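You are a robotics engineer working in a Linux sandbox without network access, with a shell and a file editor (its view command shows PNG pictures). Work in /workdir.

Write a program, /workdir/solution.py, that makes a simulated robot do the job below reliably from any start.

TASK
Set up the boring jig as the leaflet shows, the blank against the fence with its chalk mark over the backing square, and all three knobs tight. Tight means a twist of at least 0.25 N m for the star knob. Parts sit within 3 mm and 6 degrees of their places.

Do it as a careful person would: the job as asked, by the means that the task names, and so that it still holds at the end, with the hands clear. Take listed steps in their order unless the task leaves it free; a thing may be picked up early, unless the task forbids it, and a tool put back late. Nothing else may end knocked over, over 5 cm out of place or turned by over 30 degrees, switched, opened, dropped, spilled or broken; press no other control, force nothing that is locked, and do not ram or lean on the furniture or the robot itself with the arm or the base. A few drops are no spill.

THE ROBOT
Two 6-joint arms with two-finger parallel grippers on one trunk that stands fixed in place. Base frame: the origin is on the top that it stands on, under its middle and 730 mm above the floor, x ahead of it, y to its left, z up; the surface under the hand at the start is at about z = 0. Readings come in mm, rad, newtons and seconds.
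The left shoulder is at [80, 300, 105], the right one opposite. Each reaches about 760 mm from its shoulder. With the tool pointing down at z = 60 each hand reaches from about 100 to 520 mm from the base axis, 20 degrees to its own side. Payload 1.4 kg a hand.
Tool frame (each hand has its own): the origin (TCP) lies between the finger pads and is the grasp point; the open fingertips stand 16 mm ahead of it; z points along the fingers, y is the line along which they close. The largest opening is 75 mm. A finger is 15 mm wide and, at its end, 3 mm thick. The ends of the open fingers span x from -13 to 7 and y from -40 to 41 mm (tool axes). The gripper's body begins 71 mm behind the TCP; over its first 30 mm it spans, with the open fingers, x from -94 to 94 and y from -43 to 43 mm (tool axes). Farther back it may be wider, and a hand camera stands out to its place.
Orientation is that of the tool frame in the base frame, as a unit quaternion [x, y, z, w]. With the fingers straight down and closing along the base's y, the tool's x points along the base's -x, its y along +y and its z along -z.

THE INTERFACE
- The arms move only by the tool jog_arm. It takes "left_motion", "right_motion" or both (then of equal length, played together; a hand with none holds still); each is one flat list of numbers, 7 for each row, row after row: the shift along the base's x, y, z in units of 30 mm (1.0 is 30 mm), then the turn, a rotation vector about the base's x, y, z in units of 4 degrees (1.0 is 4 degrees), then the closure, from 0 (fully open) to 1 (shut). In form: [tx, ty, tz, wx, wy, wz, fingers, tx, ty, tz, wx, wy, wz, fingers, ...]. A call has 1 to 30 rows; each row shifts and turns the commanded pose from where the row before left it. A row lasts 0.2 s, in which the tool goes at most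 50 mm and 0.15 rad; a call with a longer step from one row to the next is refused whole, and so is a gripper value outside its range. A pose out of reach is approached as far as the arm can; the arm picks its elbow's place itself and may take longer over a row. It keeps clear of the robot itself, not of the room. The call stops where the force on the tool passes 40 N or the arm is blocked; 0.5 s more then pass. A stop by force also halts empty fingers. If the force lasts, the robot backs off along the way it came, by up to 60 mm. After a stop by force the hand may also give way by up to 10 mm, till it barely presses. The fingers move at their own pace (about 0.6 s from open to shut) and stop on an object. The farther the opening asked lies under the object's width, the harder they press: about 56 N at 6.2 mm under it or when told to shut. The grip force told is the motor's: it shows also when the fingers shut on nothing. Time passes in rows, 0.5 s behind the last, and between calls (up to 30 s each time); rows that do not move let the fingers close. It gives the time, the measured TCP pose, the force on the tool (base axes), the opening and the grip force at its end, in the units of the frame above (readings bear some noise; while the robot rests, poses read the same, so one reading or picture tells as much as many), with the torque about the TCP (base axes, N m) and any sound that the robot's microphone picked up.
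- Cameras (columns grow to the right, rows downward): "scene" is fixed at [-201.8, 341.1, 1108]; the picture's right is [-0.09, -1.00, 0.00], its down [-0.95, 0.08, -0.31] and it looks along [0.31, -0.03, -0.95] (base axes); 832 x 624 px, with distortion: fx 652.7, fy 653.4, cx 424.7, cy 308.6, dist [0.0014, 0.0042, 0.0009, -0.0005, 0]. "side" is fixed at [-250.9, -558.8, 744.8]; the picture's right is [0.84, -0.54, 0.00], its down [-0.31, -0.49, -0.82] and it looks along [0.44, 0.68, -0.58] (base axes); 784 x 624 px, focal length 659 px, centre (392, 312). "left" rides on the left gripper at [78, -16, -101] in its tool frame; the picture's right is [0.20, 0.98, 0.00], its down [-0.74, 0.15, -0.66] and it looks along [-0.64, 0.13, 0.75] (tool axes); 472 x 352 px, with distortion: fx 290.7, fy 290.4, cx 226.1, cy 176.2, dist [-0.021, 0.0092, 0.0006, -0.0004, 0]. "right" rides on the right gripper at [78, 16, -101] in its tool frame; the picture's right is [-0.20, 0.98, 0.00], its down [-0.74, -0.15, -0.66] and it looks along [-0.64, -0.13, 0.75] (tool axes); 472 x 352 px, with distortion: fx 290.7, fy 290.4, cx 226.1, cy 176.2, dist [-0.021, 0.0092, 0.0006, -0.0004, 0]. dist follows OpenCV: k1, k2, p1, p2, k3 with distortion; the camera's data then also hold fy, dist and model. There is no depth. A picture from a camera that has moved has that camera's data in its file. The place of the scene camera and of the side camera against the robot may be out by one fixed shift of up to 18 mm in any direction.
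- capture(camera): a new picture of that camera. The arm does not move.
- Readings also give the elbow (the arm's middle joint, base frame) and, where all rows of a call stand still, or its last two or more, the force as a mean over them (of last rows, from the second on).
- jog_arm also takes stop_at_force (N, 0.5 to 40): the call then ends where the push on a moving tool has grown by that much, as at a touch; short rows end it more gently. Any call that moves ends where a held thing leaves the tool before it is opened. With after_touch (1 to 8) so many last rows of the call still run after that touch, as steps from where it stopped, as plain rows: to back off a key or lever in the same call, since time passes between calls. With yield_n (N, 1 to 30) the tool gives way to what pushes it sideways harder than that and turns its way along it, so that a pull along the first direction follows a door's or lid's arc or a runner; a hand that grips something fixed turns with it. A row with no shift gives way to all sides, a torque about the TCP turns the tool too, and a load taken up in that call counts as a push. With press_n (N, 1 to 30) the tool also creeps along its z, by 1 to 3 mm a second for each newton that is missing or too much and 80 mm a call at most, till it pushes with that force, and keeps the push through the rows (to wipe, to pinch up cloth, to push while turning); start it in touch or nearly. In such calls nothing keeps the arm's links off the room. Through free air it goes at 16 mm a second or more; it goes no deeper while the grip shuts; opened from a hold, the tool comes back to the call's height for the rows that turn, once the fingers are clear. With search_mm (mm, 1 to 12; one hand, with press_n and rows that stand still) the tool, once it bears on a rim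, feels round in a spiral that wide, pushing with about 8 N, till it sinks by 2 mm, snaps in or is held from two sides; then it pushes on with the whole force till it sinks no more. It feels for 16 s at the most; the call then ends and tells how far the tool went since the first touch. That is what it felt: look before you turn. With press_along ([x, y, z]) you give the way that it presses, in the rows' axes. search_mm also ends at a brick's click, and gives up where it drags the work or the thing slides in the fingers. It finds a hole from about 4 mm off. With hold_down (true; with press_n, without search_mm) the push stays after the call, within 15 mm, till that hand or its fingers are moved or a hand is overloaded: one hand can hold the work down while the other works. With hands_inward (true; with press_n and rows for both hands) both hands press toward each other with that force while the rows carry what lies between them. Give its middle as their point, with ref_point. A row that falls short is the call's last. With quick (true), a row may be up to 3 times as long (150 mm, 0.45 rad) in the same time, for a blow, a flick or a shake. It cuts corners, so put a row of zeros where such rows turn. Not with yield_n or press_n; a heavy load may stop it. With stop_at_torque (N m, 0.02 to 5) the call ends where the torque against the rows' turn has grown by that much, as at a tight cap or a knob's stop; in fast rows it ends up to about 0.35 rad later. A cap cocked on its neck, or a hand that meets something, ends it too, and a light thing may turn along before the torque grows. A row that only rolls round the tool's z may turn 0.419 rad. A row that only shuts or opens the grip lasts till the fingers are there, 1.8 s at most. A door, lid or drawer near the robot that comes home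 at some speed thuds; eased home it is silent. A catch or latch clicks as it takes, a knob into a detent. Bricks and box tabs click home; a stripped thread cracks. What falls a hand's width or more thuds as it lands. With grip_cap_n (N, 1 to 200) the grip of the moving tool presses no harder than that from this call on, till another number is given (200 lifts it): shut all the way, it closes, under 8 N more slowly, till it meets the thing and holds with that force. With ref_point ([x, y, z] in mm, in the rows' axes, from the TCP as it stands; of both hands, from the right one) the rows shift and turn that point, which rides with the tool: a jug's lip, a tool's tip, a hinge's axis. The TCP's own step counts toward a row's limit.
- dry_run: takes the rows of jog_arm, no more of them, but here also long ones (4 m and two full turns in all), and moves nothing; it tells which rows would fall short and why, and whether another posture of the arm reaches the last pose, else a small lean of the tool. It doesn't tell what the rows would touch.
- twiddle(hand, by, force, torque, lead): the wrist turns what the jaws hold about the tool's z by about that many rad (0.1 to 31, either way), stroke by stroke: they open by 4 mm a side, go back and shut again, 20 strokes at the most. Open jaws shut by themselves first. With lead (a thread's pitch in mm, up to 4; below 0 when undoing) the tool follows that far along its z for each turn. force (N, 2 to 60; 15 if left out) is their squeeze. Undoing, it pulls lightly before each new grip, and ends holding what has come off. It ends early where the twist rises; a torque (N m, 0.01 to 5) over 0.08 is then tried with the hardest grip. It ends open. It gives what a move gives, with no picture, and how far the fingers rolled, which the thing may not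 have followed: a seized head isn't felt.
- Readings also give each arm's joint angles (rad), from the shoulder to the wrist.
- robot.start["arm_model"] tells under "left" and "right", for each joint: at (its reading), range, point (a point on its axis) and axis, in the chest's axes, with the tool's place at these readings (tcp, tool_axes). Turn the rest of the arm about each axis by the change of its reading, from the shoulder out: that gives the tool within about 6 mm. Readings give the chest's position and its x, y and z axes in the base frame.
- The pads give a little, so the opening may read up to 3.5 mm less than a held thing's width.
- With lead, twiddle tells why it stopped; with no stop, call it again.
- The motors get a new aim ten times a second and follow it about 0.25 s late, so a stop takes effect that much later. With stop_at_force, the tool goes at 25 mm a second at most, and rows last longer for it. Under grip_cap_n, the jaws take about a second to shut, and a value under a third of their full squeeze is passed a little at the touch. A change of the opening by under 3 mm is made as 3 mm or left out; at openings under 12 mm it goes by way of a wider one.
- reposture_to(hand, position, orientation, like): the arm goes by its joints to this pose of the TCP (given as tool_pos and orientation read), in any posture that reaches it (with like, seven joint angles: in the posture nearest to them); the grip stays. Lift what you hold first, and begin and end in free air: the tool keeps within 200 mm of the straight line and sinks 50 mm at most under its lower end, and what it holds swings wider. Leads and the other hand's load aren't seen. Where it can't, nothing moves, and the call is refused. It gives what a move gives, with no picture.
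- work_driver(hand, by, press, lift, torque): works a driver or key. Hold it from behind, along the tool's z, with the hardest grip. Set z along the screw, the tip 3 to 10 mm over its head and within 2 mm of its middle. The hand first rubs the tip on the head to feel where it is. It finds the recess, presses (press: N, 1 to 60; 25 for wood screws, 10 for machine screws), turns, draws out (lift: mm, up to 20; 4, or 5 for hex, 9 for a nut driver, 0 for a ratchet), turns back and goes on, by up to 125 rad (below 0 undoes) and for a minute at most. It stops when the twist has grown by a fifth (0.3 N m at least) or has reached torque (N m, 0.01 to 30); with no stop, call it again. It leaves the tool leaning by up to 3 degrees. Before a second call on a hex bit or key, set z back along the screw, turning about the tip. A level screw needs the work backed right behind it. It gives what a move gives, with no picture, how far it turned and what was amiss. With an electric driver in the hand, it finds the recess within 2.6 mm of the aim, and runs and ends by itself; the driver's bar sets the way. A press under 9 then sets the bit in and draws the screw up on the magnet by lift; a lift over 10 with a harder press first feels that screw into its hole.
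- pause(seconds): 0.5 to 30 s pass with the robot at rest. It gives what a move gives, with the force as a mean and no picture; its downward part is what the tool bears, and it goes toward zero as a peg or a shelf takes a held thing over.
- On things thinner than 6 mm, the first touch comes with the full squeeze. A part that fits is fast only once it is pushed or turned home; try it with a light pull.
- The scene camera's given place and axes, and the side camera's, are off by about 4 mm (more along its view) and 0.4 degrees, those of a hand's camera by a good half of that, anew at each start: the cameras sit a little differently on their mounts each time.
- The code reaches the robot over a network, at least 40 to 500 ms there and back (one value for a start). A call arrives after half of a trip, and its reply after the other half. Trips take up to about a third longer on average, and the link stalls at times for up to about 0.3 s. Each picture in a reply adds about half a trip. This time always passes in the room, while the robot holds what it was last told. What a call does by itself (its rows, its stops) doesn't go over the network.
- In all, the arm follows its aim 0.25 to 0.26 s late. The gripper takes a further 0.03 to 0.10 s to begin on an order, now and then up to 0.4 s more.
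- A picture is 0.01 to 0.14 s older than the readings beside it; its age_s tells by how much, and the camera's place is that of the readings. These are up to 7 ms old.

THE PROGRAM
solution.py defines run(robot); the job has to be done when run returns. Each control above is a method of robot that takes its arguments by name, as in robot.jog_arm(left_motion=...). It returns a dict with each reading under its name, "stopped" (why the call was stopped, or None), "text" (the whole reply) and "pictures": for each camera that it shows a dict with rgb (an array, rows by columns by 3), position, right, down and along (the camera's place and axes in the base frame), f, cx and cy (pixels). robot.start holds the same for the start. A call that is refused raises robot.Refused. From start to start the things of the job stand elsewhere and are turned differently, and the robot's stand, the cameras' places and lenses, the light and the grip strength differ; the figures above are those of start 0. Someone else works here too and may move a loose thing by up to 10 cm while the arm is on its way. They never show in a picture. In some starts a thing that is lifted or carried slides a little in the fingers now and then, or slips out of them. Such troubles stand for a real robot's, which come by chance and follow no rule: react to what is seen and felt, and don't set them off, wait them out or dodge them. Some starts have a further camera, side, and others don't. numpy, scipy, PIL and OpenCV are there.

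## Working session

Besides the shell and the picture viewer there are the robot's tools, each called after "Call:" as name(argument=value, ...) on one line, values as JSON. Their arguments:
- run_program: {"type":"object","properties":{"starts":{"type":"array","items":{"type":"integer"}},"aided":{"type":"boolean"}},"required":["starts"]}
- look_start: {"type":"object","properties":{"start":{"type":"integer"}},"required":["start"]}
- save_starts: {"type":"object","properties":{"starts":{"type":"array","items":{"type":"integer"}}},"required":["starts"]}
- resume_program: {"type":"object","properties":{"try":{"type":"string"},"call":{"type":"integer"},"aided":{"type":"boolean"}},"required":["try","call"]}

Start 0 reads:
time: 0.0
left_tool_pos: [396.4, 296.8, 109.3]
left_orientation: [-0.001, 1.0, -0.002, -0.013]
left_contact_force: [0.2, -0.3, -0.7]
left_torque: [0.01, 0.0, -0.01]
left_opening: 75.0
left_grip_force: 0.0
left_joint angles: [0.007, 0.449, 0.0, 1.34, 1.379, 1.567, 0.009]
left_elbow: [195.1, 298.8, 342.9]
right_tool_pos: [398.1, -296.6, 117.1]
right_orientation: [0.004, 1.0, 0.001, -0.017]
right_contact_force: [-0.6, 0.2, 0.2]
right_torque: [-0.01, 0.01, 0.0]
right_opening: 75.0
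right_grip_force: 0.0
right_joint angles: [0.007, 0.466, 0.0, 1.286, 1.422, 1.569, 0.016]
right_elbow: [197.8, -299.1, 341.1]
chest position: [0.0, 0.2, 104.8]
chest axes: [[1.0, 0.0, 0.0], [0.0, 1.0, 0.0], [0.0, 0.0, 1.0]]
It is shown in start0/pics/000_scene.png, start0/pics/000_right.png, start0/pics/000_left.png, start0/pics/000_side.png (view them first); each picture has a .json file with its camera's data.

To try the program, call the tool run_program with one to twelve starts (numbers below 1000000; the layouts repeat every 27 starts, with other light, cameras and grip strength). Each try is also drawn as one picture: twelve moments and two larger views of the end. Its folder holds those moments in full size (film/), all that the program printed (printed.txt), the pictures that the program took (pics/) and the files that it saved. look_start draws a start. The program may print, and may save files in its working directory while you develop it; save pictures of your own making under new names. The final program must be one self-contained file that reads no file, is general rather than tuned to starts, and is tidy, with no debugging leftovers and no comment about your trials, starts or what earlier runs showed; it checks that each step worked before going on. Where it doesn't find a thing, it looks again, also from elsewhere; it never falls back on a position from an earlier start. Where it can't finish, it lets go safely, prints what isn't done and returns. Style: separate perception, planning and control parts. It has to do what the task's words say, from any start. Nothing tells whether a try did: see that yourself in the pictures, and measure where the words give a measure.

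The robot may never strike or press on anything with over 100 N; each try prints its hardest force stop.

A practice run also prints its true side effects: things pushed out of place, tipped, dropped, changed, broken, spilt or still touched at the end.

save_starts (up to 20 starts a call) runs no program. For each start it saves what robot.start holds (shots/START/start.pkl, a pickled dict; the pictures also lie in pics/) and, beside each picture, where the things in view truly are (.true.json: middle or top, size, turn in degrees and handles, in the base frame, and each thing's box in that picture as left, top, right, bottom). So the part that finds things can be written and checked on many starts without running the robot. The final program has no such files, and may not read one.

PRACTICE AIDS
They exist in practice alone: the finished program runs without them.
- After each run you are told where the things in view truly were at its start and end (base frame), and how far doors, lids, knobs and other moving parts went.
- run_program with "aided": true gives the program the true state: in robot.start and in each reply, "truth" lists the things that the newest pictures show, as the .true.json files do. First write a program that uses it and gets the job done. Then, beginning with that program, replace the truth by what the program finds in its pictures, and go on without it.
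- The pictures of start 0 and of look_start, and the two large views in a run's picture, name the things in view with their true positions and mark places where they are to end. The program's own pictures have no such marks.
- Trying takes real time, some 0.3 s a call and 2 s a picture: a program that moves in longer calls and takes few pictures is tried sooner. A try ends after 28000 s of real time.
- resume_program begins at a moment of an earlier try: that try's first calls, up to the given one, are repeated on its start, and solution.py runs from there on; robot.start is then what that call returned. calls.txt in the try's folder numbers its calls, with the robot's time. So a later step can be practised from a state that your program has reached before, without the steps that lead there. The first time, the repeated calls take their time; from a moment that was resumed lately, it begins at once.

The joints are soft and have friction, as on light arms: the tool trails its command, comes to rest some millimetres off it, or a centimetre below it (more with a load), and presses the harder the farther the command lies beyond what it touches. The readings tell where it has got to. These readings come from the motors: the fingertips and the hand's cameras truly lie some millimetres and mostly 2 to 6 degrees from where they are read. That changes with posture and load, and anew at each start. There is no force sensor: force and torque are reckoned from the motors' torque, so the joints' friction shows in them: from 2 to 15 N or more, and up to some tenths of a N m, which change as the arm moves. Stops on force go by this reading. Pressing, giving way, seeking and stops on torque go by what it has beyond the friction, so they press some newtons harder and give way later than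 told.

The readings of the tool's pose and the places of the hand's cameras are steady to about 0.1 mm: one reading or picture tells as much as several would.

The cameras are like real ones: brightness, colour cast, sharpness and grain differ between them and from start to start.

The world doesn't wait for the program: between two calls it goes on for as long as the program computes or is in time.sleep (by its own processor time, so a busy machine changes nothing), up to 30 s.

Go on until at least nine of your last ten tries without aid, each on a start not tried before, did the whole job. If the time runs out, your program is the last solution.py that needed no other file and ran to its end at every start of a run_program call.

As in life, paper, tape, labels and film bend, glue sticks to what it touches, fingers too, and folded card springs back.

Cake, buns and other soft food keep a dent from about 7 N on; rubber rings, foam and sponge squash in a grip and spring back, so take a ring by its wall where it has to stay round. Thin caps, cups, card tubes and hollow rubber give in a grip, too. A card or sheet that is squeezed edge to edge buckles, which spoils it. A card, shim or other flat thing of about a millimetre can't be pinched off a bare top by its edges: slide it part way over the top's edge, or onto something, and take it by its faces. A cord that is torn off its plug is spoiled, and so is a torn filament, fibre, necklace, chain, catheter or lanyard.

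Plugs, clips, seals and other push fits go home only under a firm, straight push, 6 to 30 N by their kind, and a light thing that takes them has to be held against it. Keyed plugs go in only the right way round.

```bash
cd /workdir; ls -laR . | head -100; cat start0/pics/*.json; nproc; free -g; python3 -c "import cv2, scipy, numpy; print(cv2.__version__, scipy.__version__, numpy.__version__)"; pip list 2>/dev/null
```

```text
.:
total 16
drwxr-xr-x  4 agent agent 4096 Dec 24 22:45 .
drwxr-xr-x 22 root  root  4096 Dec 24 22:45 ..
drwxr-xr-x  2 agent agent 4096 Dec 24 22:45 pics
drwxr-xr-x  3 agent agent 4096 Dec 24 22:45 start0

./pics:
total 8
drwxr-xr-x 2 agent agent 4096 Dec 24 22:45 .
drwxr-xr-x 4 agent agent 4096 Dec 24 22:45 ..

./start0:
total 12
drwxr-xr-x 3 agent agent 4096 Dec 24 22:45 .
drwxr-xr-x 4 agent agent 4096 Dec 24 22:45 ..
drwxr-xr-x 2 agent agent 4096 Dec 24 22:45 pics

./start0/pics:
total 1828
drwxr-xr-x 2 agent agent   4096 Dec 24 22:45 .
drwxr-xr-x 3 agent agent   4096 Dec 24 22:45 ..
-rw-r--r-- 1 agent agent    272 Jan  1  1970 000_left.json
-rw-r--r-- 1 agent agent 256951 Jan  1  1970 000_left.png
-rw-r--r-- 1 agent agent    275 Jan  1  1970 000_right.json
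-rw-r--r-- 1 agent agent 186646 Jan  1  1970 000_right.png
-rw-r--r-- 1 agent agent    275 Jan  1  1970 000_scene.json
-rw-r--r-- 1 agent agent 619099 Jan  1  1970 000_scene.png
-rw-r--r-- 1 agent agent    197 Jan  1  1970 000_side.json
-rw-r--r-- 1 agent agent 776000 Jan  1  1970 000_side.png
{"position": [321.1, 280.8, 211.7], "right": [-0.2055, 0.9786, 0.0032], "down": [0.7555, 0.1566, 0.6361], "along": [0.622, 0.1331, -0.7716], "f": 290.7, "cx": 226.1, "cy": 176.2, "fy": 290.4, "dist": [-0.021, 0.0092, 0.0006, -0.0004, 0], "model": "radial", "age_s": 0.036}{"position": [323.7, -280.2, 219.5], "right": [0.2103, 0.9776, -0.0046], "down": [0.7591, -0.1603, 0.631], "along": [0.6162, -0.1362, -0.7758], "f": 290.7, "cx": 226.1, "cy": 176.2, "fy": 290.4, "dist": [-0.021, 0.0092, 0.0006, -0.0004, 0], "model": "radial", "age_s": 0.033}{"position": [-201.8, 341.1, 1108.0], "right": [-0.0871, -0.9962, 0.0], "down": [-0.9477, 0.0829, -0.3081], "along": [0.307, -0.0268, -0.9513], "f": 652.7, "cx": 424.7, "cy": 308.6, "fy": 653.4, "dist": [0.0014, 0.0042, 0.0009, -0.0005, 0], "model": "radial", "age_s": 0.097}{"position": [-250.9, -558.8, 744.8], "right": [0.8394, -0.5435, 0.0], "down": [-0.3143, -0.4854, -0.8159], "along": [0.4435, 0.6848, -0.5782], "f": 659.2, "cx": 392.0, "cy": 312.0, "age_s": 0.114}2
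               total        used        free      shared  buff/cache   available
Mem:               3           0           3           0           0           3
Swap:              0           0           0
4.12.0 1.16.1 2.3.5
```

View /workdir/start0/pics/000_scene.png

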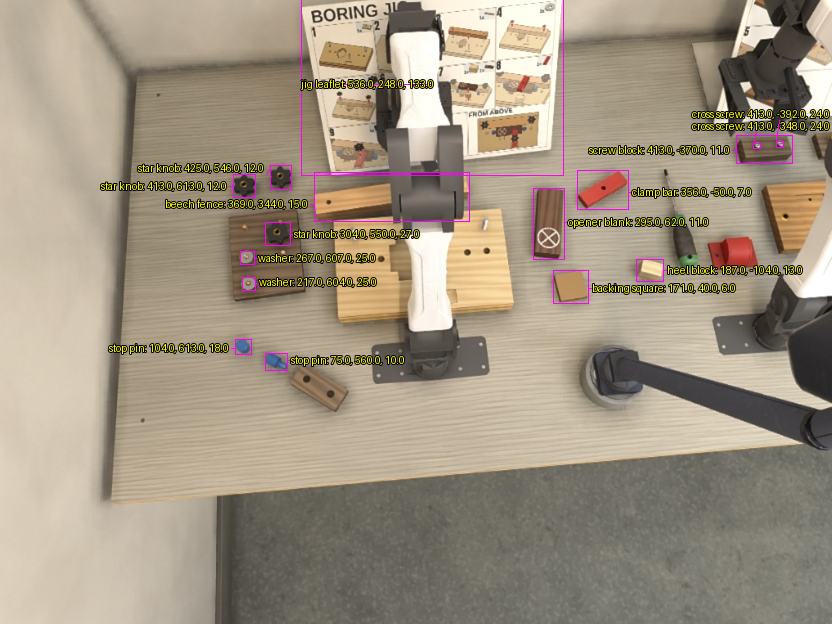

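View /workdir/start0/pics/000_side.png

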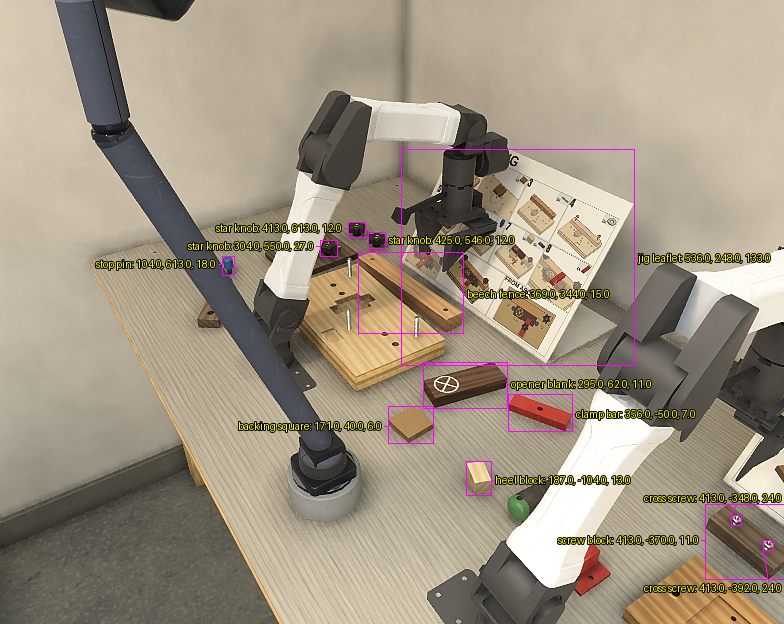

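View /workdir/start0/pics/000_left.png

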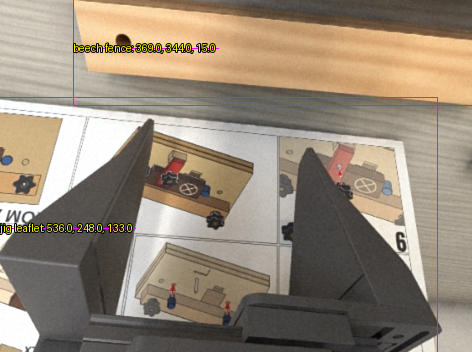

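View /workdir/start0/pics/000_right.png

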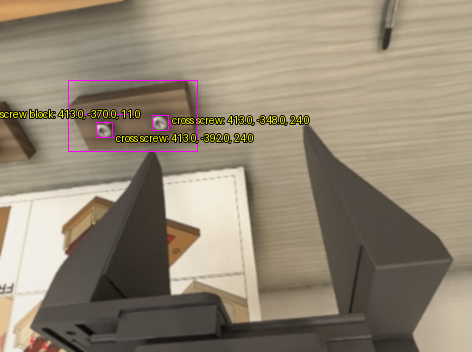

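Call:
save_starts(starts=[0,1,2,3,4,5,6,7,8,9,10,11,12,13,14,15,16,17,18,19])

```text
shots/0: start.pkl, pics/000_scene.true.json, pics/000_right.true.json, pics/000_left.true.json, pics/000_side.true.json
shots/1: start.pkl, pics/000_scene.true.json, pics/000_right.true.json, pics/000_left.true.json, pics/000_side.true.json
shots/2: start.pkl, pics/000_scene.true.json, pics/000_right.true.json, pics/000_left.true.json, pics/000_side.true.json
shots/3: start.pkl, pics/000_scene.true.json, pics/000_right.true.json, pics/000_left.true.json, pics/000_side.true.json
shots/4: start.pkl, pics/000_scene.true.json, pics/000_right.true.json, pics/000_left.true.json, pics/000_side.true.json
shots/5: start.pkl, pics/000_scene.true.json, pics/000_right.true.json, pics/000_left.true.json, pics/000_side.true.json
shots/6: start.pkl, pics/000_scene.true.json, pics/000_right.true.json, pics/000_left.true.json, pics/000_side.true.json
shots/7: start.pkl, pics/000_scene.true.json, pics/000_right.true.json, pics/000_left.true.json, pics/000_side.true.json
shots/8: start.pkl, pics/000_scene.true.json, pics/000_right.true.json, pics/000_left.true.json, pics/000_side.true.json
shots/9: start.pkl, pics/000_scene.true.json, pics/000_right.true.json, pics/000_left.true.json, pics/000_side.true.json
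shots/10: start.pkl, pics/000_scene.true.json, pics/000_right.true.json, pics/000_left.true.json, pics/000_side.true.json
shots/11: start.pkl, pics/000_scene.true.json, pics/000_right.true.json, pics/000_left.true.json, pics/000_side.true.json
shots/12: start.pkl, pics/000_scene.true.json, pics/000_right.true.json, pics/000_left.true.json, pics/000_side.true.json
shots/13: start.pkl, pics/000_scene.true.json, pics/000_right.true.json, pics/000_left.true.json, pics/000_side.true.json
shots/14: start.pkl, pics/000_scene.true.json, pics/000_right.true.json, pics/000_left.true.json, pics/000_side.true.json
shots/15: start.pkl, pics/000_scene.true.json, pics/000_right.true.json, pics/000_left.true.json, pics/000_side.true.json
shots/16: start.pkl, pics/000_scene.true.json, pics/000_right.true.json, pics/000_left.true.json, pics/000_side.true.json
shots/17: start.pkl, pics/000_scene.true.json, pics/000_right.true.json, pics/000_left.true.json, pics/000_side.true.json
shots/18: start.pkl, pics/000_scene.true.json, pics/000_right.true.json, pics/000_left.true.json, pics/000_side.true.json
shots/19: start.pkl, pics/000_scene.true.json, pics/000_right.true.json, pics/000_left.true.json, pics/000_side.true.json
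```

Call:
save_starts(starts=[20,21,22,23,24,25,26,27,28,29,30,31,32,33,34,35,36,37,38,39])

```text
shots/20: start.pkl, pics/000_scene.true.json, pics/000_right.true.json, pics/000_left.true.json, pics/000_side.true.json
shots/21: start.pkl, pics/000_scene.true.json, pics/000_right.true.json, pics/000_left.true.json, pics/000_side.true.json
shots/22: start.pkl, pics/000_scene.true.json, pics/000_right.true.json, pics/000_left.true.json, pics/000_side.true.json
shots/23: start.pkl, pics/000_scene.true.json, pics/000_right.true.json, pics/000_left.true.json, pics/000_side.true.json
shots/24: start.pkl, pics/000_scene.true.json, pics/000_right.true.json, pics/000_left.true.json, pics/000_side.true.json
shots/25: start.pkl, pics/000_scene.true.json, pics/000_right.true.json, pics/000_left.true.json, pics/000_side.true.json
shots/26: start.pkl, pics/000_scene.true.json, pics/000_right.true.json, pics/000_left.true.json, pics/000_side.true.json
shots/27: start.pkl, pics/000_scene.true.json, pics/000_right.true.json, pics/000_left.true.json, pics/000_side.true.json
shots/28: start.pkl, pics/000_scene.true.json, pics/000_right.true.json, pics/000_left.true.json, pics/000_side.true.json
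shots/29: start.pkl, pics/000_scene.true.json, pics/000_right.true.json, pics/000_left.true.json, pics/000_side.true.json
shots/30: start.pkl, pics/000_scene.true.json, pics/000_right.true.json, pics/000_left.true.json, pics/000_side.true.json
shots/31: start.pkl, pics/000_scene.true.json, pics/000_right.true.json, pics/000_left.true.json, pics/000_side.true.json
shots/32: start.pkl, pics/000_scene.true.json, pics/000_right.true.json, pics/000_left.true.json, pics/000_side.true.json
shots/33: start.pkl, pics/000_scene.true.json, pics/000_right.true.json, pics/000_left.true.json, pics/000_side.true.json
shots/34: start.pkl, pics/000_scene.true.json, pics/000_right.true.json, pics/000_left.true.json, pics/000_side.true.json
shots/35: start.pkl, pics/000_scene.true.json, pics/000_right.true.json, pics/000_left.true.json, pics/000_side.true.json
shots/36: start.pkl, pics/000_scene.true.json, pics/000_right.true.json, pics/000_left.true.json, pics/000_side.true.json
shots/37: start.pkl, pics/000_scene.true.json, pics/000_right.true.json, pics/000_left.true.json, pics/000_side.true.json
shots/38: start.pkl, pics/000_scene.true.json, pics/000_right.true.json, pics/000_left.true.json, pics/000_side.true.json
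shots/39: start.pkl, pics/000_scene.true.json, pics/000_right.true.json, pics/000_left.true.json, pics/000_side.true.json
```

```bash
cd /workdir; ls shots/0 shots/0/pics; python3 -c "
import json,pickle
for c in ['scene','side','left']:
    d=json.load(open('shots/0/pics/000_%s.true.json'%c))
    print(c, type(d))
    if isinstance(d,dict):
        for k,v in d.items():
            if isinstance(v,list):
                print(k)
                for x in v: print('   ',x)
            else: print(k,v)
    else:
        for x in d: print(x)
s=pickle.load(open('shots/0/start.pkl','rb'))
for k,v in s.items():
    if k!='pictures': print(k,':',v)
for k,v in s['pictures'].items(): print(k,{a:(b if a!='rgb' else b.shape) for a,b in v.items()})
"
```

```text
shots/0:
pics
start.pkl

shots/0/pics:
000_left.json
000_left.png
000_left.true.json
000_right.json
000_right.png
000_right.true.json
000_scene.json
000_scene.png
000_scene.true.json
000_side.json
000_side.png
000_side.true.json
scene <class 'dict'>
time_s 0.0
things
    {'name': 'backing square', 'centre': [171.0, 40.0, 6.0], 'size': [50.0, 50.0, 12.0], 'yaw': -85.0, 'tilt': 0, 'foot_top_z': [0.0, 12.0], 'box': [553, 270, 588, 303]}
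    {'name': 'beech fence', 'centre': [369.0, 344.0, 15.0], 'size': [280.0, 40.0, 30.0], 'yaw': -85.0, 'tilt': 0, 'foot_top_z': [0.0, 30.0], 'box': [314, 172, 469, 221]}
    {'name': 'washer', 'centre': [267.0, 607.0, 25.0], 'size': [24.0, 23.0, 3.0], 'yaw': -86.0, 'tilt': 0, 'foot_top_z': [23.0, 26.0], 'box': [240, 251, 254, 264]}
    {'name': 'stop pin', 'centre': [104.0, 613.0, 18.0], 'size': [20.0, 20.0, 36.0], 'yaw': -111.0, 'tilt': 0, 'foot_top_z': [0.0, 36.0], 'box': [235, 339, 251, 354]}
    {'name': 'washer', 'centre': [217.0, 604.0, 25.0], 'size': [24.0, 23.0, 3.0], 'yaw': -86.0, 'tilt': 0, 'foot_top_z': [23.0, 26.0], 'box': [242, 277, 255, 290]}
    {'name': 'stop pin', 'centre': [75.0, 560.0, 10.0], 'size': [20.0, 20.0, 36.0], 'yaw': 146.0, 'tilt': 90, 'foot_top_z': [-4.0, 24.0], 'box': [265, 353, 287, 370]}
    {'name': 'opener blank', 'centre': [295.0, 62.0, 11.0], 'size': [130.0, 46.0, 22.0], 'yaw': -11.0, 'tilt': 0, 'foot_top_z': [0.0, 22.0], 'box': [533, 188, 564, 259]}
    {'name': 'heel block', 'centre': [187.0, -104.0, 13.0], 'size': [36.0, 24.0, 26.0], 'yaw': 69.0, 'tilt': 0, 'foot_top_z': [0.0, 26.0], 'box': [636, 259, 663, 281]}
    {'name': 'clamp bar', 'centre': [356.0, -50.0, 7.0], 'size': [28.0, 94.0, 14.0], 'yaw': 27.0, 'tilt': 0, 'foot_top_z': [0.0, 14.0], 'box': [577, 170, 628, 209]}
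    {'name': 'star knob', 'centre': [413.0, 613.0, 12.0], 'size': [42.0, 38.0, 24.0], 'yaw': -4.0, 'tilt': 0, 'foot_top_z': [0.0, 24.0], 'box': [233, 174, 255, 197]}
    {'name': 'star knob', 'centre': [425.0, 546.0, 12.0], 'size': [42.0, 38.0, 24.0], 'yaw': -1.0, 'tilt': 0, 'foot_top_z': [0.0, 24.0], 'box': [270, 165, 291, 189]}
    {'name': 'star knob', 'centre': [304.0, 550.0, 27.0], 'size': [42.0, 38.0, 24.0], 'yaw': 74.0, 'tilt': 0, 'foot_top_z': [15.0, 39.0], 'box': [265, 222, 290, 245]}
    {'name': 'cross screw', 'centre': [413.0, -348.0, 24.0], 'size': [11.0, 11.0, 15.0], 'yaw': -90.0, 'tilt': 0, 'foot_top_z': [16.0, 31.0], 'box': [753, 143, 760, 148]}
    {'name': 'screw block', 'centre': [413.0, -370.0, 11.0], 'size': [90.0, 40.0, 22.0], 'yaw': -90.0, 'tilt': 0, 'foot_top_z': [0.0, 22.0], 'box': [736, 135, 792, 163]}
    {'name': 'cross screw', 'centre': [413.0, -392.0, 24.0], 'size': [11.0, 11.0, 15.0], 'yaw': -90.0, 'tilt': 0, 'foot_top_z': [16.0, 31.0], 'box': [776, 141, 783, 147]}
    {'name': 'jig leaflet', 'centre': [536.0, 248.0, 133.0], 'size': [420.0, 193.0, 265.0], 'yaw': -87.0, 'tilt': 0, 'foot_top_z': [0.0, 265.0], 'box': [301, -12, 563, 175]}
side <class 'dict'>
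time_s 0.0
things
    {'name': 'backing square', 'centre': [171.0, 40.0, 6.0], 'size': [50.0, 50.0, 12.0], 'yaw': -85.0, 'tilt': 0, 'foot_top_z': [0.0, 12.0], 'box': [388, 406, 433, 443]}
    {'name': 'beech fence', 'centre': [369.0, 344.0, 15.0], 'size': [280.0, 40.0, 30.0], 'yaw': -85.0, 'tilt': 0, 'foot_top_z': [0.0, 30.0], 'box': [358, 252, 463, 333]}
    {'name': 'washer', 'centre': [267.0, 607.0, 25.0], 'size': [24.0, 23.0, 3.0], 'yaw': -86.0, 'tilt': 0, 'foot_top_z': [23.0, 26.0]}
    {'name': 'stop pin', 'centre': [104.0, 613.0, 18.0], 'size': [20.0, 20.0, 36.0], 'yaw': -111.0, 'tilt': 0, 'foot_top_z': [0.0, 36.0], 'box': [222, 256, 234, 275]}
    {'name': 'washer', 'centre': [217.0, 604.0, 25.0], 'size': [24.0, 23.0, 3.0], 'yaw': -86.0, 'tilt': 0, 'foot_top_z': [23.0, 26.0]}
    {'name': 'stop pin', 'centre': [75.0, 560.0, 10.0], 'size': [20.0, 20.0, 36.0], 'yaw': 146.0, 'tilt': 90, 'foot_top_z': [-4.0, 24.0]}
    {'name': 'opener blank', 'centre': [295.0, 62.0, 11.0], 'size': [130.0, 46.0, 22.0], 'yaw': -11.0, 'tilt': 0, 'foot_top_z': [0.0, 22.0], 'box': [423, 362, 507, 408]}
    {'name': 'heel block', 'centre': [187.0, -104.0, 13.0], 'size': [36.0, 24.0, 26.0], 'yaw': 69.0, 'tilt': 0, 'foot_top_z': [0.0, 26.0], 'box': [466, 461, 491, 495]}
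    {'name': 'clamp bar', 'centre': [356.0, -50.0, 7.0], 'size': [28.0, 94.0, 14.0], 'yaw': 27.0, 'tilt': 0, 'foot_top_z': [0.0, 14.0], 'box': [508, 394, 572, 431]}
    {'name': 'star knob', 'centre': [413.0, 613.0, 12.0], 'size': [42.0, 38.0, 24.0], 'yaw': -4.0, 'tilt': 0, 'foot_top_z': [0.0, 24.0], 'box': [348, 222, 365, 237]}
    {'name': 'star knob', 'centre': [425.0, 546.0, 12.0], 'size': [42.0, 38.0, 24.0], 'yaw': -1.0, 'tilt': 0, 'foot_top_z': [0.0, 24.0], 'box': [368, 232, 385, 248]}
    {'name': 'star knob', 'centre': [304.0, 550.0, 27.0], 'size': [42.0, 38.0, 24.0], 'yaw': 74.0, 'tilt': 0, 'foot_top_z': [15.0, 39.0], 'box': [320, 240, 337, 256]}
    {'name': 'cross screw', 'centre': [413.0, -348.0, 24.0], 'size': [11.0, 11.0, 15.0], 'yaw': -90.0, 'tilt': 0, 'foot_top_z': [16.0, 31.0], 'box': [731, 515, 741, 525]}
    {'name': 'screw block', 'centre': [413.0, -370.0, 11.0], 'size': [90.0, 40.0, 22.0], 'yaw': -90.0, 'tilt': 0, 'foot_top_z': [0.0, 22.0], 'box': [705, 504, 784, 579]}
    {'name': 'cross screw', 'centre': [413.0, -392.0, 24.0], 'size': [11.0, 11.0, 15.0], 'yaw': -90.0, 'tilt': 0, 'foot_top_z': [16.0, 31.0], 'box': [763, 540, 773, 550]}
    {'name': 'jig leaflet', 'centre': [536.0, 248.0, 133.0], 'size': [420.0, 193.0, 265.0], 'yaw': -87.0, 'tilt': 0, 'foot_top_z': [0.0, 265.0], 'box': [401, 149, 634, 365]}
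left <class 'dict'>
time_s 0.0
things
    {'name': 'backing square', 'centre': [171.0, 40.0, 6.0], 'size': [50.0, 50.0, 12.0], 'yaw': -85.0, 'tilt': 0, 'foot_top_z': [0.0, 12.0]}
    {'name': 'beech fence', 'centre': [369.0, 344.0, 15.0], 'size': [280.0, 40.0, 30.0], 'yaw': -85.0, 'tilt': 0, 'foot_top_z': [0.0, 30.0], 'box': [73, -8, 474, 105]}
    {'name': 'washer', 'centre': [267.0, 607.0, 25.0], 'size': [24.0, 23.0, 3.0], 'yaw': -86.0, 'tilt': 0, 'foot_top_z': [23.0, 26.0]}
    {'name': 'stop pin', 'centre': [104.0, 613.0, 18.0], 'size': [20.0, 20.0, 36.0], 'yaw': -111.0, 'tilt': 0, 'foot_top_z': [0.0, 36.0]}
    {'name': 'washer', 'centre': [217.0, 604.0, 25.0], 'size': [24.0, 23.0, 3.0], 'yaw': -86.0, 'tilt': 0, 'foot_top_z': [23.0, 26.0]}
    {'name': 'stop pin', 'centre': [75.0, 560.0, 10.0], 'size': [20.0, 20.0, 36.0], 'yaw': 146.0, 'tilt': 90, 'foot_top_z': [-4.0, 24.0]}
    {'name': 'opener blank', 'centre': [295.0, 62.0, 11.0], 'size': [130.0, 46.0, 22.0], 'yaw': -11.0, 'tilt': 0, 'foot_top_z': [0.0, 22.0]}
    {'name': 'heel block', 'centre': [187.0, -104.0, 13.0], 'size': [36.0, 24.0, 26.0], 'yaw': 69.0, 'tilt': 0, 'foot_top_z': [0.0, 26.0]}
    {'name': 'clamp bar', 'centre': [356.0, -50.0, 7.0], 'size': [28.0, 94.0, 14.0], 'yaw': 27.0, 'tilt': 0, 'foot_top_z': [0.0, 14.0]}
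    {'name': 'star knob', 'centre': [413.0, 613.0, 12.0], 'size': [42.0, 38.0, 24.0], 'yaw': -4.0, 'tilt': 0, 'foot_top_z': [0.0, 24.0]}
    {'name': 'star knob', 'centre': [425.0, 546.0, 12.0], 'size': [42.0, 38.0, 24.0], 'yaw': -1.0, 'tilt': 0, 'foot_top_z': [0.0, 24.0]}
    {'name': 'star knob', 'centre': [304.0, 550.0, 27.0], 'size': [42.0, 38.0, 24.0], 'yaw': 74.0, 'tilt': 0, 'foot_top_z': [15.0, 39.0]}
    {'name': 'cross screw', 'centre': [413.0, -348.0, 24.0], 'size': [11.0, 11.0, 15.0], 'yaw': -90.0, 'tilt': 0, 'foot_top_z': [16.0, 31.0]}
    {'name': 'screw block', 'centre': [413.0, -370.0, 11.0], 'size': [90.0, 40.0, 22.0], 'yaw': -90.0, 'tilt': 0, 'foot_top_z': [0.0, 22.0]}
    {'name': 'cross screw', 'centre': [413.0, -392.0, 24.0], 'size': [11.0, 11.0, 15.0], 'yaw': -90.0, 'tilt': 0, 'foot_top_z': [16.0, 31.0]}
    {'name': 'jig leaflet', 'centre': [536.0, 248.0, 133.0], 'size': [420.0, 193.0, 265.0], 'yaw': -87.0, 'tilt': 0, 'foot_top_z': [0.0, 265.0], 'box': [-22, 97, 437, 361]}
stopped : None
text : time: 0.0
left_tool_pos: [396.4, 296.8, 109.3]
left_orientation: [-0.001, 1.0, -0.002, -0.013]
left_contact_force: [0.2, -0.3, -0.7]
left_torque: [0.01, 0.0, -0.01]
left_opening: 75.0
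left_grip_force: 0.0
left_joint angles: [0.007, 0.449, 0.0, 1.34, 1.379, 1.567, 0.009]
left_elbow: [195.1, 298.8, 342.9]
right_tool_pos: [398.1, -296.6, 117.1]
right_orientation: [0.004, 1.0, 0.001, -0.017]
right_contact_force: [-0.6, 0.2, 0.2]
right_torque: [-0.01, 0.01, 0.0]
right_opening: 75.0
right_grip_force: 0.0
right_joint angles: [0.007, 0.466, 0.0, 1.286, 1.422, 1.569, 0.016]
right_elbow: [197.8, -299.1, 341.1]
chest position: [0.0, 0.2, 104.8]
chest axes: [[1.0, 0.0, 0.0], [0.0, 1.0, 0.0], [0.0, 0.0, 1.0]]
time : 0.0
left_tool_pos : [396.4, 296.8, 109.3]
left_orientation : [-0.001, 1.0, -0.002, -0.013]
left_contact_force : [0.2, -0.3, -0.7]
left_torque : [0.01, 0.0, -0.01]
left_opening : 75.0
left_grip_force : 0.0
left_joint angles : [0.007, 0.449, 0.0, 1.34, 1.379, 1.567, 0.009]
left_elbow : [195.1, 298.8, 342.9]
right_tool_pos : [398.1, -296.6, 117.1]
right_orientation : [0.004, 1.0, 0.001, -0.017]
right_contact_force : [-0.6, 0.2, 0.2]
right_torque : [-0.01, 0.01, 0.0]
right_opening : 75.0
right_grip_force : 0.0
right_joint angles : [0.007, 0.466, 0.0, 1.286, 1.422, 1.569, 0.016]
right_elbow : [197.8, -299.1, 341.1]
chest position : [0.0, 0.2, 104.8]
chest axes : [[1.0, 0.0, 0.0], [0.0, 1.0, 0.0], [0.0, 0.0, 1.0]]
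arm_model : {'left': {'at': [0.00663, 0.44925, 0.0, 1.34041, 1.37881, 1.56748, 0.00873], 'range': [[-2.58309, 3.01942], [-1.53589, 2.05949], [0.0, 0.0], [0.03491, 3.05433], [-1.53589, 1.53589], [0.03491, 3.10669], [-2.05949, 2.05949]], 'point': [[60.0, 300.0, -40.9], [80.0, 299.8, 0.0], [80.0, 299.8, 0.0], [194.7, 299.1, 237.8], [446.8, 297.4, 243.2], [484.3, 297.2, 168.2], [443.9, 297.4, 134.0]], 'axis': [[0.0, 0.0, -1.0], [0.0066, 1.0, 0.0], [0.0, 0.0, 0.0], [0.0066, 1.0, 0.0], [0.0066, 1.0, 0.0], [0.9996, -0.0066, -0.0269], [0.0269, 0.0031, 0.9996]], 'slides': [False, False, False, False, False, False, False], 'tcp': [396.4, 296.9, 4.2], 'tool_axes': [[-0.9996, -0.0022, 0.0269], [-0.0023, 1.0, -0.003], [-0.0269, -0.0031, -0.9996]]}, 'right': {'at': [0.00698, 0.4653, 0.0, 1.28683, 1.42297, 1.5687, 0.01518], 'range': [[-2.58309, 3.01942], [-1.53589, 2.05949], [0.0, 0.0], [0.03491, 3.05433], [-1.53589, 1.53589], [0.03491, 3.10669], [-2.05949, 2.05949]], 'point': [[60.0, -300.0, -40.9], [80.0, -299.8, 0.0], [80.0, -299.8, 0.0], [198.4, -299.0, 236.0], [450.2, -297.2, 250.8], [487.2, -297.0, 175.5], [446.6, -297.2, 141.6]], 'axis': [[0.0, 0.0, 1.0], [-0.0071, 1.0, 0.0], [0.0, 0.0, 0.0], [-0.0071, 1.0, 0.0], [-0.0071, 1.0, 0.0], [-0.9994, -0.0071, 0.0334], [-0.0334, 0.0019, -0.9994]], 'slides': [False, False, False, False, False, False, False], 'tcp': [398.2, -296.6, 12.1], 'tool_axes': [[-0.9994, 0.0082, 0.0334], [0.0083, 1.0, 0.0016], [-0.0334, 0.0019, -0.9994]]}}
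scene {'position': array([-201.8,  341.1, 1108. ]), 'right': array([-0.0871, -0.9962,  0.    ]), 'down': array([-0.9477,  0.0829, -0.3081]), 'along': array([ 0.307 , -0.0268, -0.9513]), 'f': 652.7, 'cx': 424.7, 'cy': 308.6, 'fy': 653.4, 'dist': array([ 0.0014,  0.0042,  0.0009, -0.0005,  0.    ]), 'model': 'radial', 'age_s': 0.097, 'rgb': (624, 832, 3)}
right {'position': array([ 323.7, -280.2,  219.5]), 'right': array([ 0.2103,  0.9776, -0.0046]), 'down': array([ 0.7591, -0.1603,  0.631 ]), 'along': array([ 0.6162, -0.1362, -0.7758]), 'f': 290.7, 'cx': 226.1, 'cy': 176.2, 'fy': 290.4, 'dist': array([-0.021 ,  0.0092,  0.0006, -0.0004,  0.    ]), 'model': 'radial', 'age_s': 0.033, 'rgb': (352, 472, 3)}
left {'position': array([321.1, 280.8, 211.7]), 'right': array([-0.2055,  0.9786,  0.0032]), 'down': array([0.7555, 0.1566, 0.6361]), 'along': array([ 0.622 ,  0.1331, -0.7716]), 'f': 290.7, 'cx': 226.1, 'cy': 176.2, 'fy': 290.4, 'dist': array([-0.021 ,  0.0092,  0.0006, -0.0004,  0.    ]), 'model': 'radial', 'age_s': 0.036, 'rgb': (352, 472, 3)}
side {'position': array([-250.9, -558.8,  744.8]), 'right': array([ 0.8394, -0.5435,  0.    ]), 'down': array([-0.3143, -0.4854, -0.8159]), 'along': array([ 0.4435,  0.6848, -0.5782]), 'f': 659.2, 'cx': 392.0, 'cy': 312.0, 'age_s': 0.114, 'rgb': (624, 784, 3)}
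```

```bash
cd /workdir; mkdir -p v; cat > mont.py <<'E'
import cv2, numpy as np, sys
def mont(ims, cols, out=None, labels=None):
    h=max(i.shape[0] for i in ims); w=max(i.shape[1] for i in ims)
    rows=(len(ims)+cols-1)//cols
    M=np.zeros((rows*h,cols*w,3),np.uint8)
    for k,i in enumerate(ims):
        r,c=divmod(k,cols)
        M[r*h:r*h+i.shape[0],c*w:c*w+i.shape[1]]=i
        if labels: cv2.putText(M,str(labels[k]),(c*w+4,r*h+16),0,0.55,(0,255,255),2)
    if out: cv2.imwrite(out,M)
    return M
E
python3 -c "
from mont import *
ims=[cv2.imread('shots/%d/pics/000_scene.png'%s) for s in range(27)]
print(set(i.shape for i in ims))
mont([cv2.resize(i,None,fx=.75,fy=.75,interpolation=cv2.INTER_AREA) for i in ims[1:10]],3,'v/a.png',list(range(1,10)))
import pickle,json
for s in range(40):
    d=pickle.load(open('shots/%d/start.pkl'%s,'rb'))
    p=d['pictures']
    print(s,[(k,v['rgb'].shape[:2],round(v['f'])) for k,v in p.items()],p['scene']['position'],d['left_tool_pos'],d['right_tool_pos'],d['chest position'])
"
```

```text
{(624, 832, 3)}
0 [('scene', (624, 832), 653), ('right', (352, 472), 291), ('left', (352, 472), 291), ('side', (624, 784), 659)] [-201.8  341.1 1108. ] [396.4, 296.8, 109.3] [398.1, -296.6, 117.1] [0.0, 0.2, 104.8]
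1 [('scene', (624, 832), 821), ('right', (352, 472), 291), ('left', (352, 472), 291), ('side', (624, 784), 857)] [  28.4  -38.2 1126.3] [398.7, 296.5, 110.5] [397.7, -296.5, 118.2] [0.0, -0.1, 105.0]
2 [('scene', (624, 832), 846), ('right', (352, 472), 291), ('left', (352, 472), 291), ('side', (624, 784), 857)] [-123.8  431.1 1515.3] [188.3, 629.3, 109.0] [397.3, -297.1, 118.6] [-0.1, 0.2, 104.9]
3 [('scene', (624, 832), 659), ('right', (352, 472), 291), ('left', (352, 472), 291), ('side', (624, 784), 696)] [  24.3  101.3 1213.8] [397.8, 296.5, 109.9] [397.3, -296.9, 119.0] [-0.1, -0.0, 104.9]
4 [('scene', (624, 832), 673), ('right', (352, 472), 291), ('left', (352, 472), 291), ('side', (624, 784), 749)] [ 200.6  385.8 1081.4] [398.3, 296.6, 112.9] [396.6, -296.8, 119.1] [-0.1, 0.1, 105.1]
5 [('scene', (624, 832), 694), ('right', (352, 472), 291), ('left', (352, 472), 291), ('side', (624, 784), 857)] [-179.8    6.9 1056.4] [398.4, 296.7, 108.0] [397.0, -296.8, 119.0] [-0.1, -0.0, 105.0]
6 [('scene', (624, 832), 767), ('right', (352, 472), 291), ('left', (352, 472), 291), ('side', (624, 784), 792)] [ 307.4  557.8 1366.2] [393.5, 297.0, 110.9] [397.3, -297.0, 118.6] [0.0, 0.1, 105.1]
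7 [('scene', (624, 832), 627), ('right', (352, 472), 291), ('left', (352, 472), 291), ('side', (624, 784), 688)] [  -4.5   90.3 1246.7] [396.9, 296.3, 109.7] [397.4, -297.3, 117.9] [-0.0, 0.0, 105.0]
8 [('scene', (624, 832), 694), ('right', (352, 472), 291), ('left', (352, 472), 291), ('side', (624, 784), 857)] [ 284.9  -78.8 1096.9] [397.1, 296.3, 110.4] [396.5, -296.9, 118.7] [-0.1, -0.0, 104.8]
9 [('scene', (624, 832), 601), ('right', (352, 472), 291), ('left', (352, 472), 291), ('side', (624, 784), 825)] [-180.4  -41.8 1087.6] [397.0, 296.5, 109.7] [397.0, -296.9, 118.1] [0.1, 0.1, 105.0]
10 [('scene', (624, 832), 679), ('right', (352, 472), 291), ('left', (352, 472), 291), ('side', (624, 784), 857)] [-114.   -14.5 1018.7] [398.3, 296.1, 107.5] [399.2, -297.3, 126.7] [0.1, -0.1, 105.0]
11 [('scene', (624, 832), 846), ('right', (352, 472), 291), ('left', (352, 472), 291), ('side', (624, 784), 666)] [-367.4  255.4 1457.8] [398.5, 296.3, 114.2] [394.8, -297.0, 120.8] [0.2, 0.1, 104.9]
12 [('scene', (624, 832), 742), ('right', (352, 472), 291), ('left', (352, 472), 291), ('side', (624, 784), 787)] [  69.4  278.6 1129.6] [187.7, 628.5, 102.1] [398.6, -296.2, 120.8] [0.1, 0.0, 105.0]
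13 [('scene', (624, 832), 603), ('right', (352, 472), 291), ('left', (352, 472), 291), ('side', (624, 784), 748)] [ -87.4  -32.8 1035.7] [393.1, 296.6, 110.8] [397.0, -296.2, 118.2] [-0.1, -0.0, 105.1]
14 [('scene', (624, 832), 540), ('right', (352, 472), 291), ('left', (352, 472), 291), ('side', (624, 784), 857)] [  26.9  -66.8 1099.8] [397.4, 296.9, 109.7] [397.5, -296.7, 118.4] [-0.2, -0.2, 105.1]
15 [('scene', (624, 832), 677), ('right', (352, 472), 291), ('left', (352, 472), 291), ('side', (624, 784), 654)] [ -32.6  112.4 1131.1] [186.9, 628.4, 109.8] [397.0, -297.1, 119.1] [0.2, 0.2, 104.8]
16 [('scene', (624, 832), 597), ('right', (352, 472), 291), ('left', (352, 472), 291), ('side', (624, 784), 811)] [  64.7  -89.7 1080.4] [397.1, 296.7, 110.0] [397.2, -296.4, 118.3] [-0.2, -0.2, 105.1]
17 [('scene', (624, 832), 554), ('right', (352, 472), 291), ('left', (352, 472), 291), ('side', (624, 784), 757)] [-128.7 -190.1 1025.3] [396.5, 296.6, 110.0] [398.1, -296.5, 118.2] [-0.1, 0.0, 104.8]
18 [('scene', (624, 832), 620), ('right', (352, 472), 291), ('left', (352, 472), 291), ('side', (624, 784), 759)] [  30.6   83.8 1085. ] [171.8, 535.2, 111.9] [396.7, -296.9, 119.2] [0.1, 0.2, 104.8]
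19 [('scene', (624, 832), 720), ('right', (352, 472), 291), ('left', (352, 472), 291), ('side', (624, 784), 755)] [  37.5  155.6 1094.6] [197.5, 625.3, 109.4] [397.3, -297.6, 118.3] [-0.0, -0.1, 105.1]
20 [('scene', (624, 832), 846), ('right', (352, 472), 291), ('left', (352, 472), 291), ('side', (624, 784), 610)] [  59.  -831.3 1037.3] [397.7, 296.8, 110.1] [396.8, -296.5, 118.5] [0.0, -0.1, 105.1]
21 [('scene', (624, 832), 756), ('right', (352, 472), 291), ('left', (352, 472), 291), ('side', (624, 784), 857)] [-160.2  112.  1055.1] [250.4, 600.9, 107.7] [397.5, -296.7, 118.4] [-0.1, -0.0, 104.9]
22 [('scene', (624, 832), 727), ('right', (352, 472), 291), ('left', (352, 472), 291), ('side', (624, 784), 857)] [ 113.2  357.6 1130.4] [397.3, 296.5, 109.5] [397.4, -296.8, 117.9] [0.3, -0.1, 105.0]
23 [('scene', (624, 832), 735), ('right', (352, 472), 291), ('left', (352, 472), 291), ('side', (624, 784), 857)] [ -82.9  -10.1 1479.7] [187.9, 629.2, 109.7] [394.5, -296.5, 120.8] [0.1, 0.0, 105.1]
24 [('scene', (624, 832), 843), ('right', (352, 472), 291), ('left', (352, 472), 291), ('side', (624, 784), 569)] [-144.4   34.7 1532.2] [396.0, 296.5, 110.5] [397.6, -296.9, 118.2] [-0.1, 0.1, 105.1]
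25 [('scene', (624, 832), 690), ('right', (352, 472), 291), ('left', (352, 472), 291), ('side', (624, 784), 704)] [  70.7  264.8 1119.2] [187.5, 628.4, 109.2] [397.2, -296.8, 118.5] [-0.0, 0.2, 105.0]
26 [('scene', (624, 832), 689), ('right', (352, 472), 291), ('left', (352, 472), 291), ('side', (624, 784), 857)] [   4.4  381.3 1125. ] [186.7, 629.0, 101.6] [401.0, -295.8, 133.0] [-0.2, 0.1, 105.2]
27 [('scene', (624, 832), 846), ('right', (352, 472), 291), ('left', (352, 472), 291), ('side', (624, 784), 779)] [-260.   464.4 1439.6] [396.6, 296.8, 109.2] [398.1, -296.4, 117.2] [-0.1, -0.1, 105.0]
28 [('scene', (624, 832), 846), ('right', (352, 472), 291), ('left', (352, 472), 291), ('side', (624, 784), 688)] [  18.   -70.6 1126.4] [398.7, 296.5, 110.5] [397.8, -296.7, 117.9] [-0.1, 0.0, 105.0]
29 [('scene', (624, 832), 790), ('right', (352, 472), 291), ('left', (352, 472), 291), ('side', (624, 784), 788)] [-160.2   33.3 1503. ] [188.2, 629.3, 108.4] [397.4, -297.3, 118.3] [-0.0, 0.1, 105.1]
30 [('scene', (624, 832), 634), ('right', (352, 472), 291), ('left', (352, 472), 291), ('side', (624, 784), 857)] [  43.1  262.2 1228. ] [397.7, 296.3, 109.9] [397.2, -296.9, 118.9] [0.1, -0.1, 105.0]
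31 [('scene', (624, 832), 846), ('right', (352, 472), 291), ('left', (352, 472), 291), ('side', (624, 784), 742)] [ 245.9  422.8 1434.3] [398.3, 296.6, 110.0] [396.3, -296.6, 119.1] [0.0, 0.1, 104.9]
32 [('scene', (624, 832), 846), ('right', (352, 472), 291), ('left', (352, 472), 291), ('side', (624, 784), 857)] [ -93.4   55.7 1078.9] [398.6, 296.8, 108.1] [397.2, -296.8, 119.2] [-0.1, -0.2, 105.0]
33 [('scene', (624, 832), 782), ('right', (352, 472), 291), ('left', (352, 472), 291), ('side', (624, 784), 755)] [  84.1  391.7 1414.1] [393.2, 297.0, 111.2] [397.4, -297.0, 118.9] [0.1, -0.0, 104.9]
34 [('scene', (624, 832), 543), ('right', (352, 472), 291), ('left', (352, 472), 291), ('side', (624, 784), 801)] [ 298.1  209.4 1259.6] [397.1, 296.4, 109.7] [397.6, -297.4, 118.0] [-0.1, -0.0, 105.1]
35 [('scene', (624, 832), 691), ('right', (352, 472), 291), ('left', (352, 472), 291), ('side', (624, 784), 752)] [ -79.1  166.8 1022.5] [397.2, 296.2, 110.4] [396.4, -297.0, 118.8] [0.1, 0.2, 105.0]
36 [('scene', (624, 832), 846), ('right', (352, 472), 291), ('left', (352, 472), 291), ('side', (624, 784), 612)] [ -391.7 -1001.5   915. ] [396.9, 296.3, 109.5] [397.0, -296.9, 118.2] [0.1, 0.0, 105.0]
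37 [('scene', (624, 832), 666), ('right', (352, 472), 291), ('left', (352, 472), 291), ('side', (624, 784), 857)] [ -40.7   -3.8 1041.9] [398.4, 296.2, 107.4] [399.3, -297.3, 126.8] [0.1, 0.0, 105.1]
38 [('scene', (624, 832), 613), ('right', (352, 472), 291), ('left', (352, 472), 291), ('side', (624, 784), 634)] [ -95.1  400.5 1155.6] [398.5, 296.3, 113.8] [394.7, -297.0, 120.9] [-0.1, 0.0, 105.0]
39 [('scene', (624, 832), 739), ('right', (352, 472), 291), ('left', (352, 472), 291), ('side', (624, 784), 702)] [  65.9  278.5 1129.1] [187.8, 628.5, 102.1] [398.6, -296.3, 120.8] [0.0, -0.1, 104.9]
```

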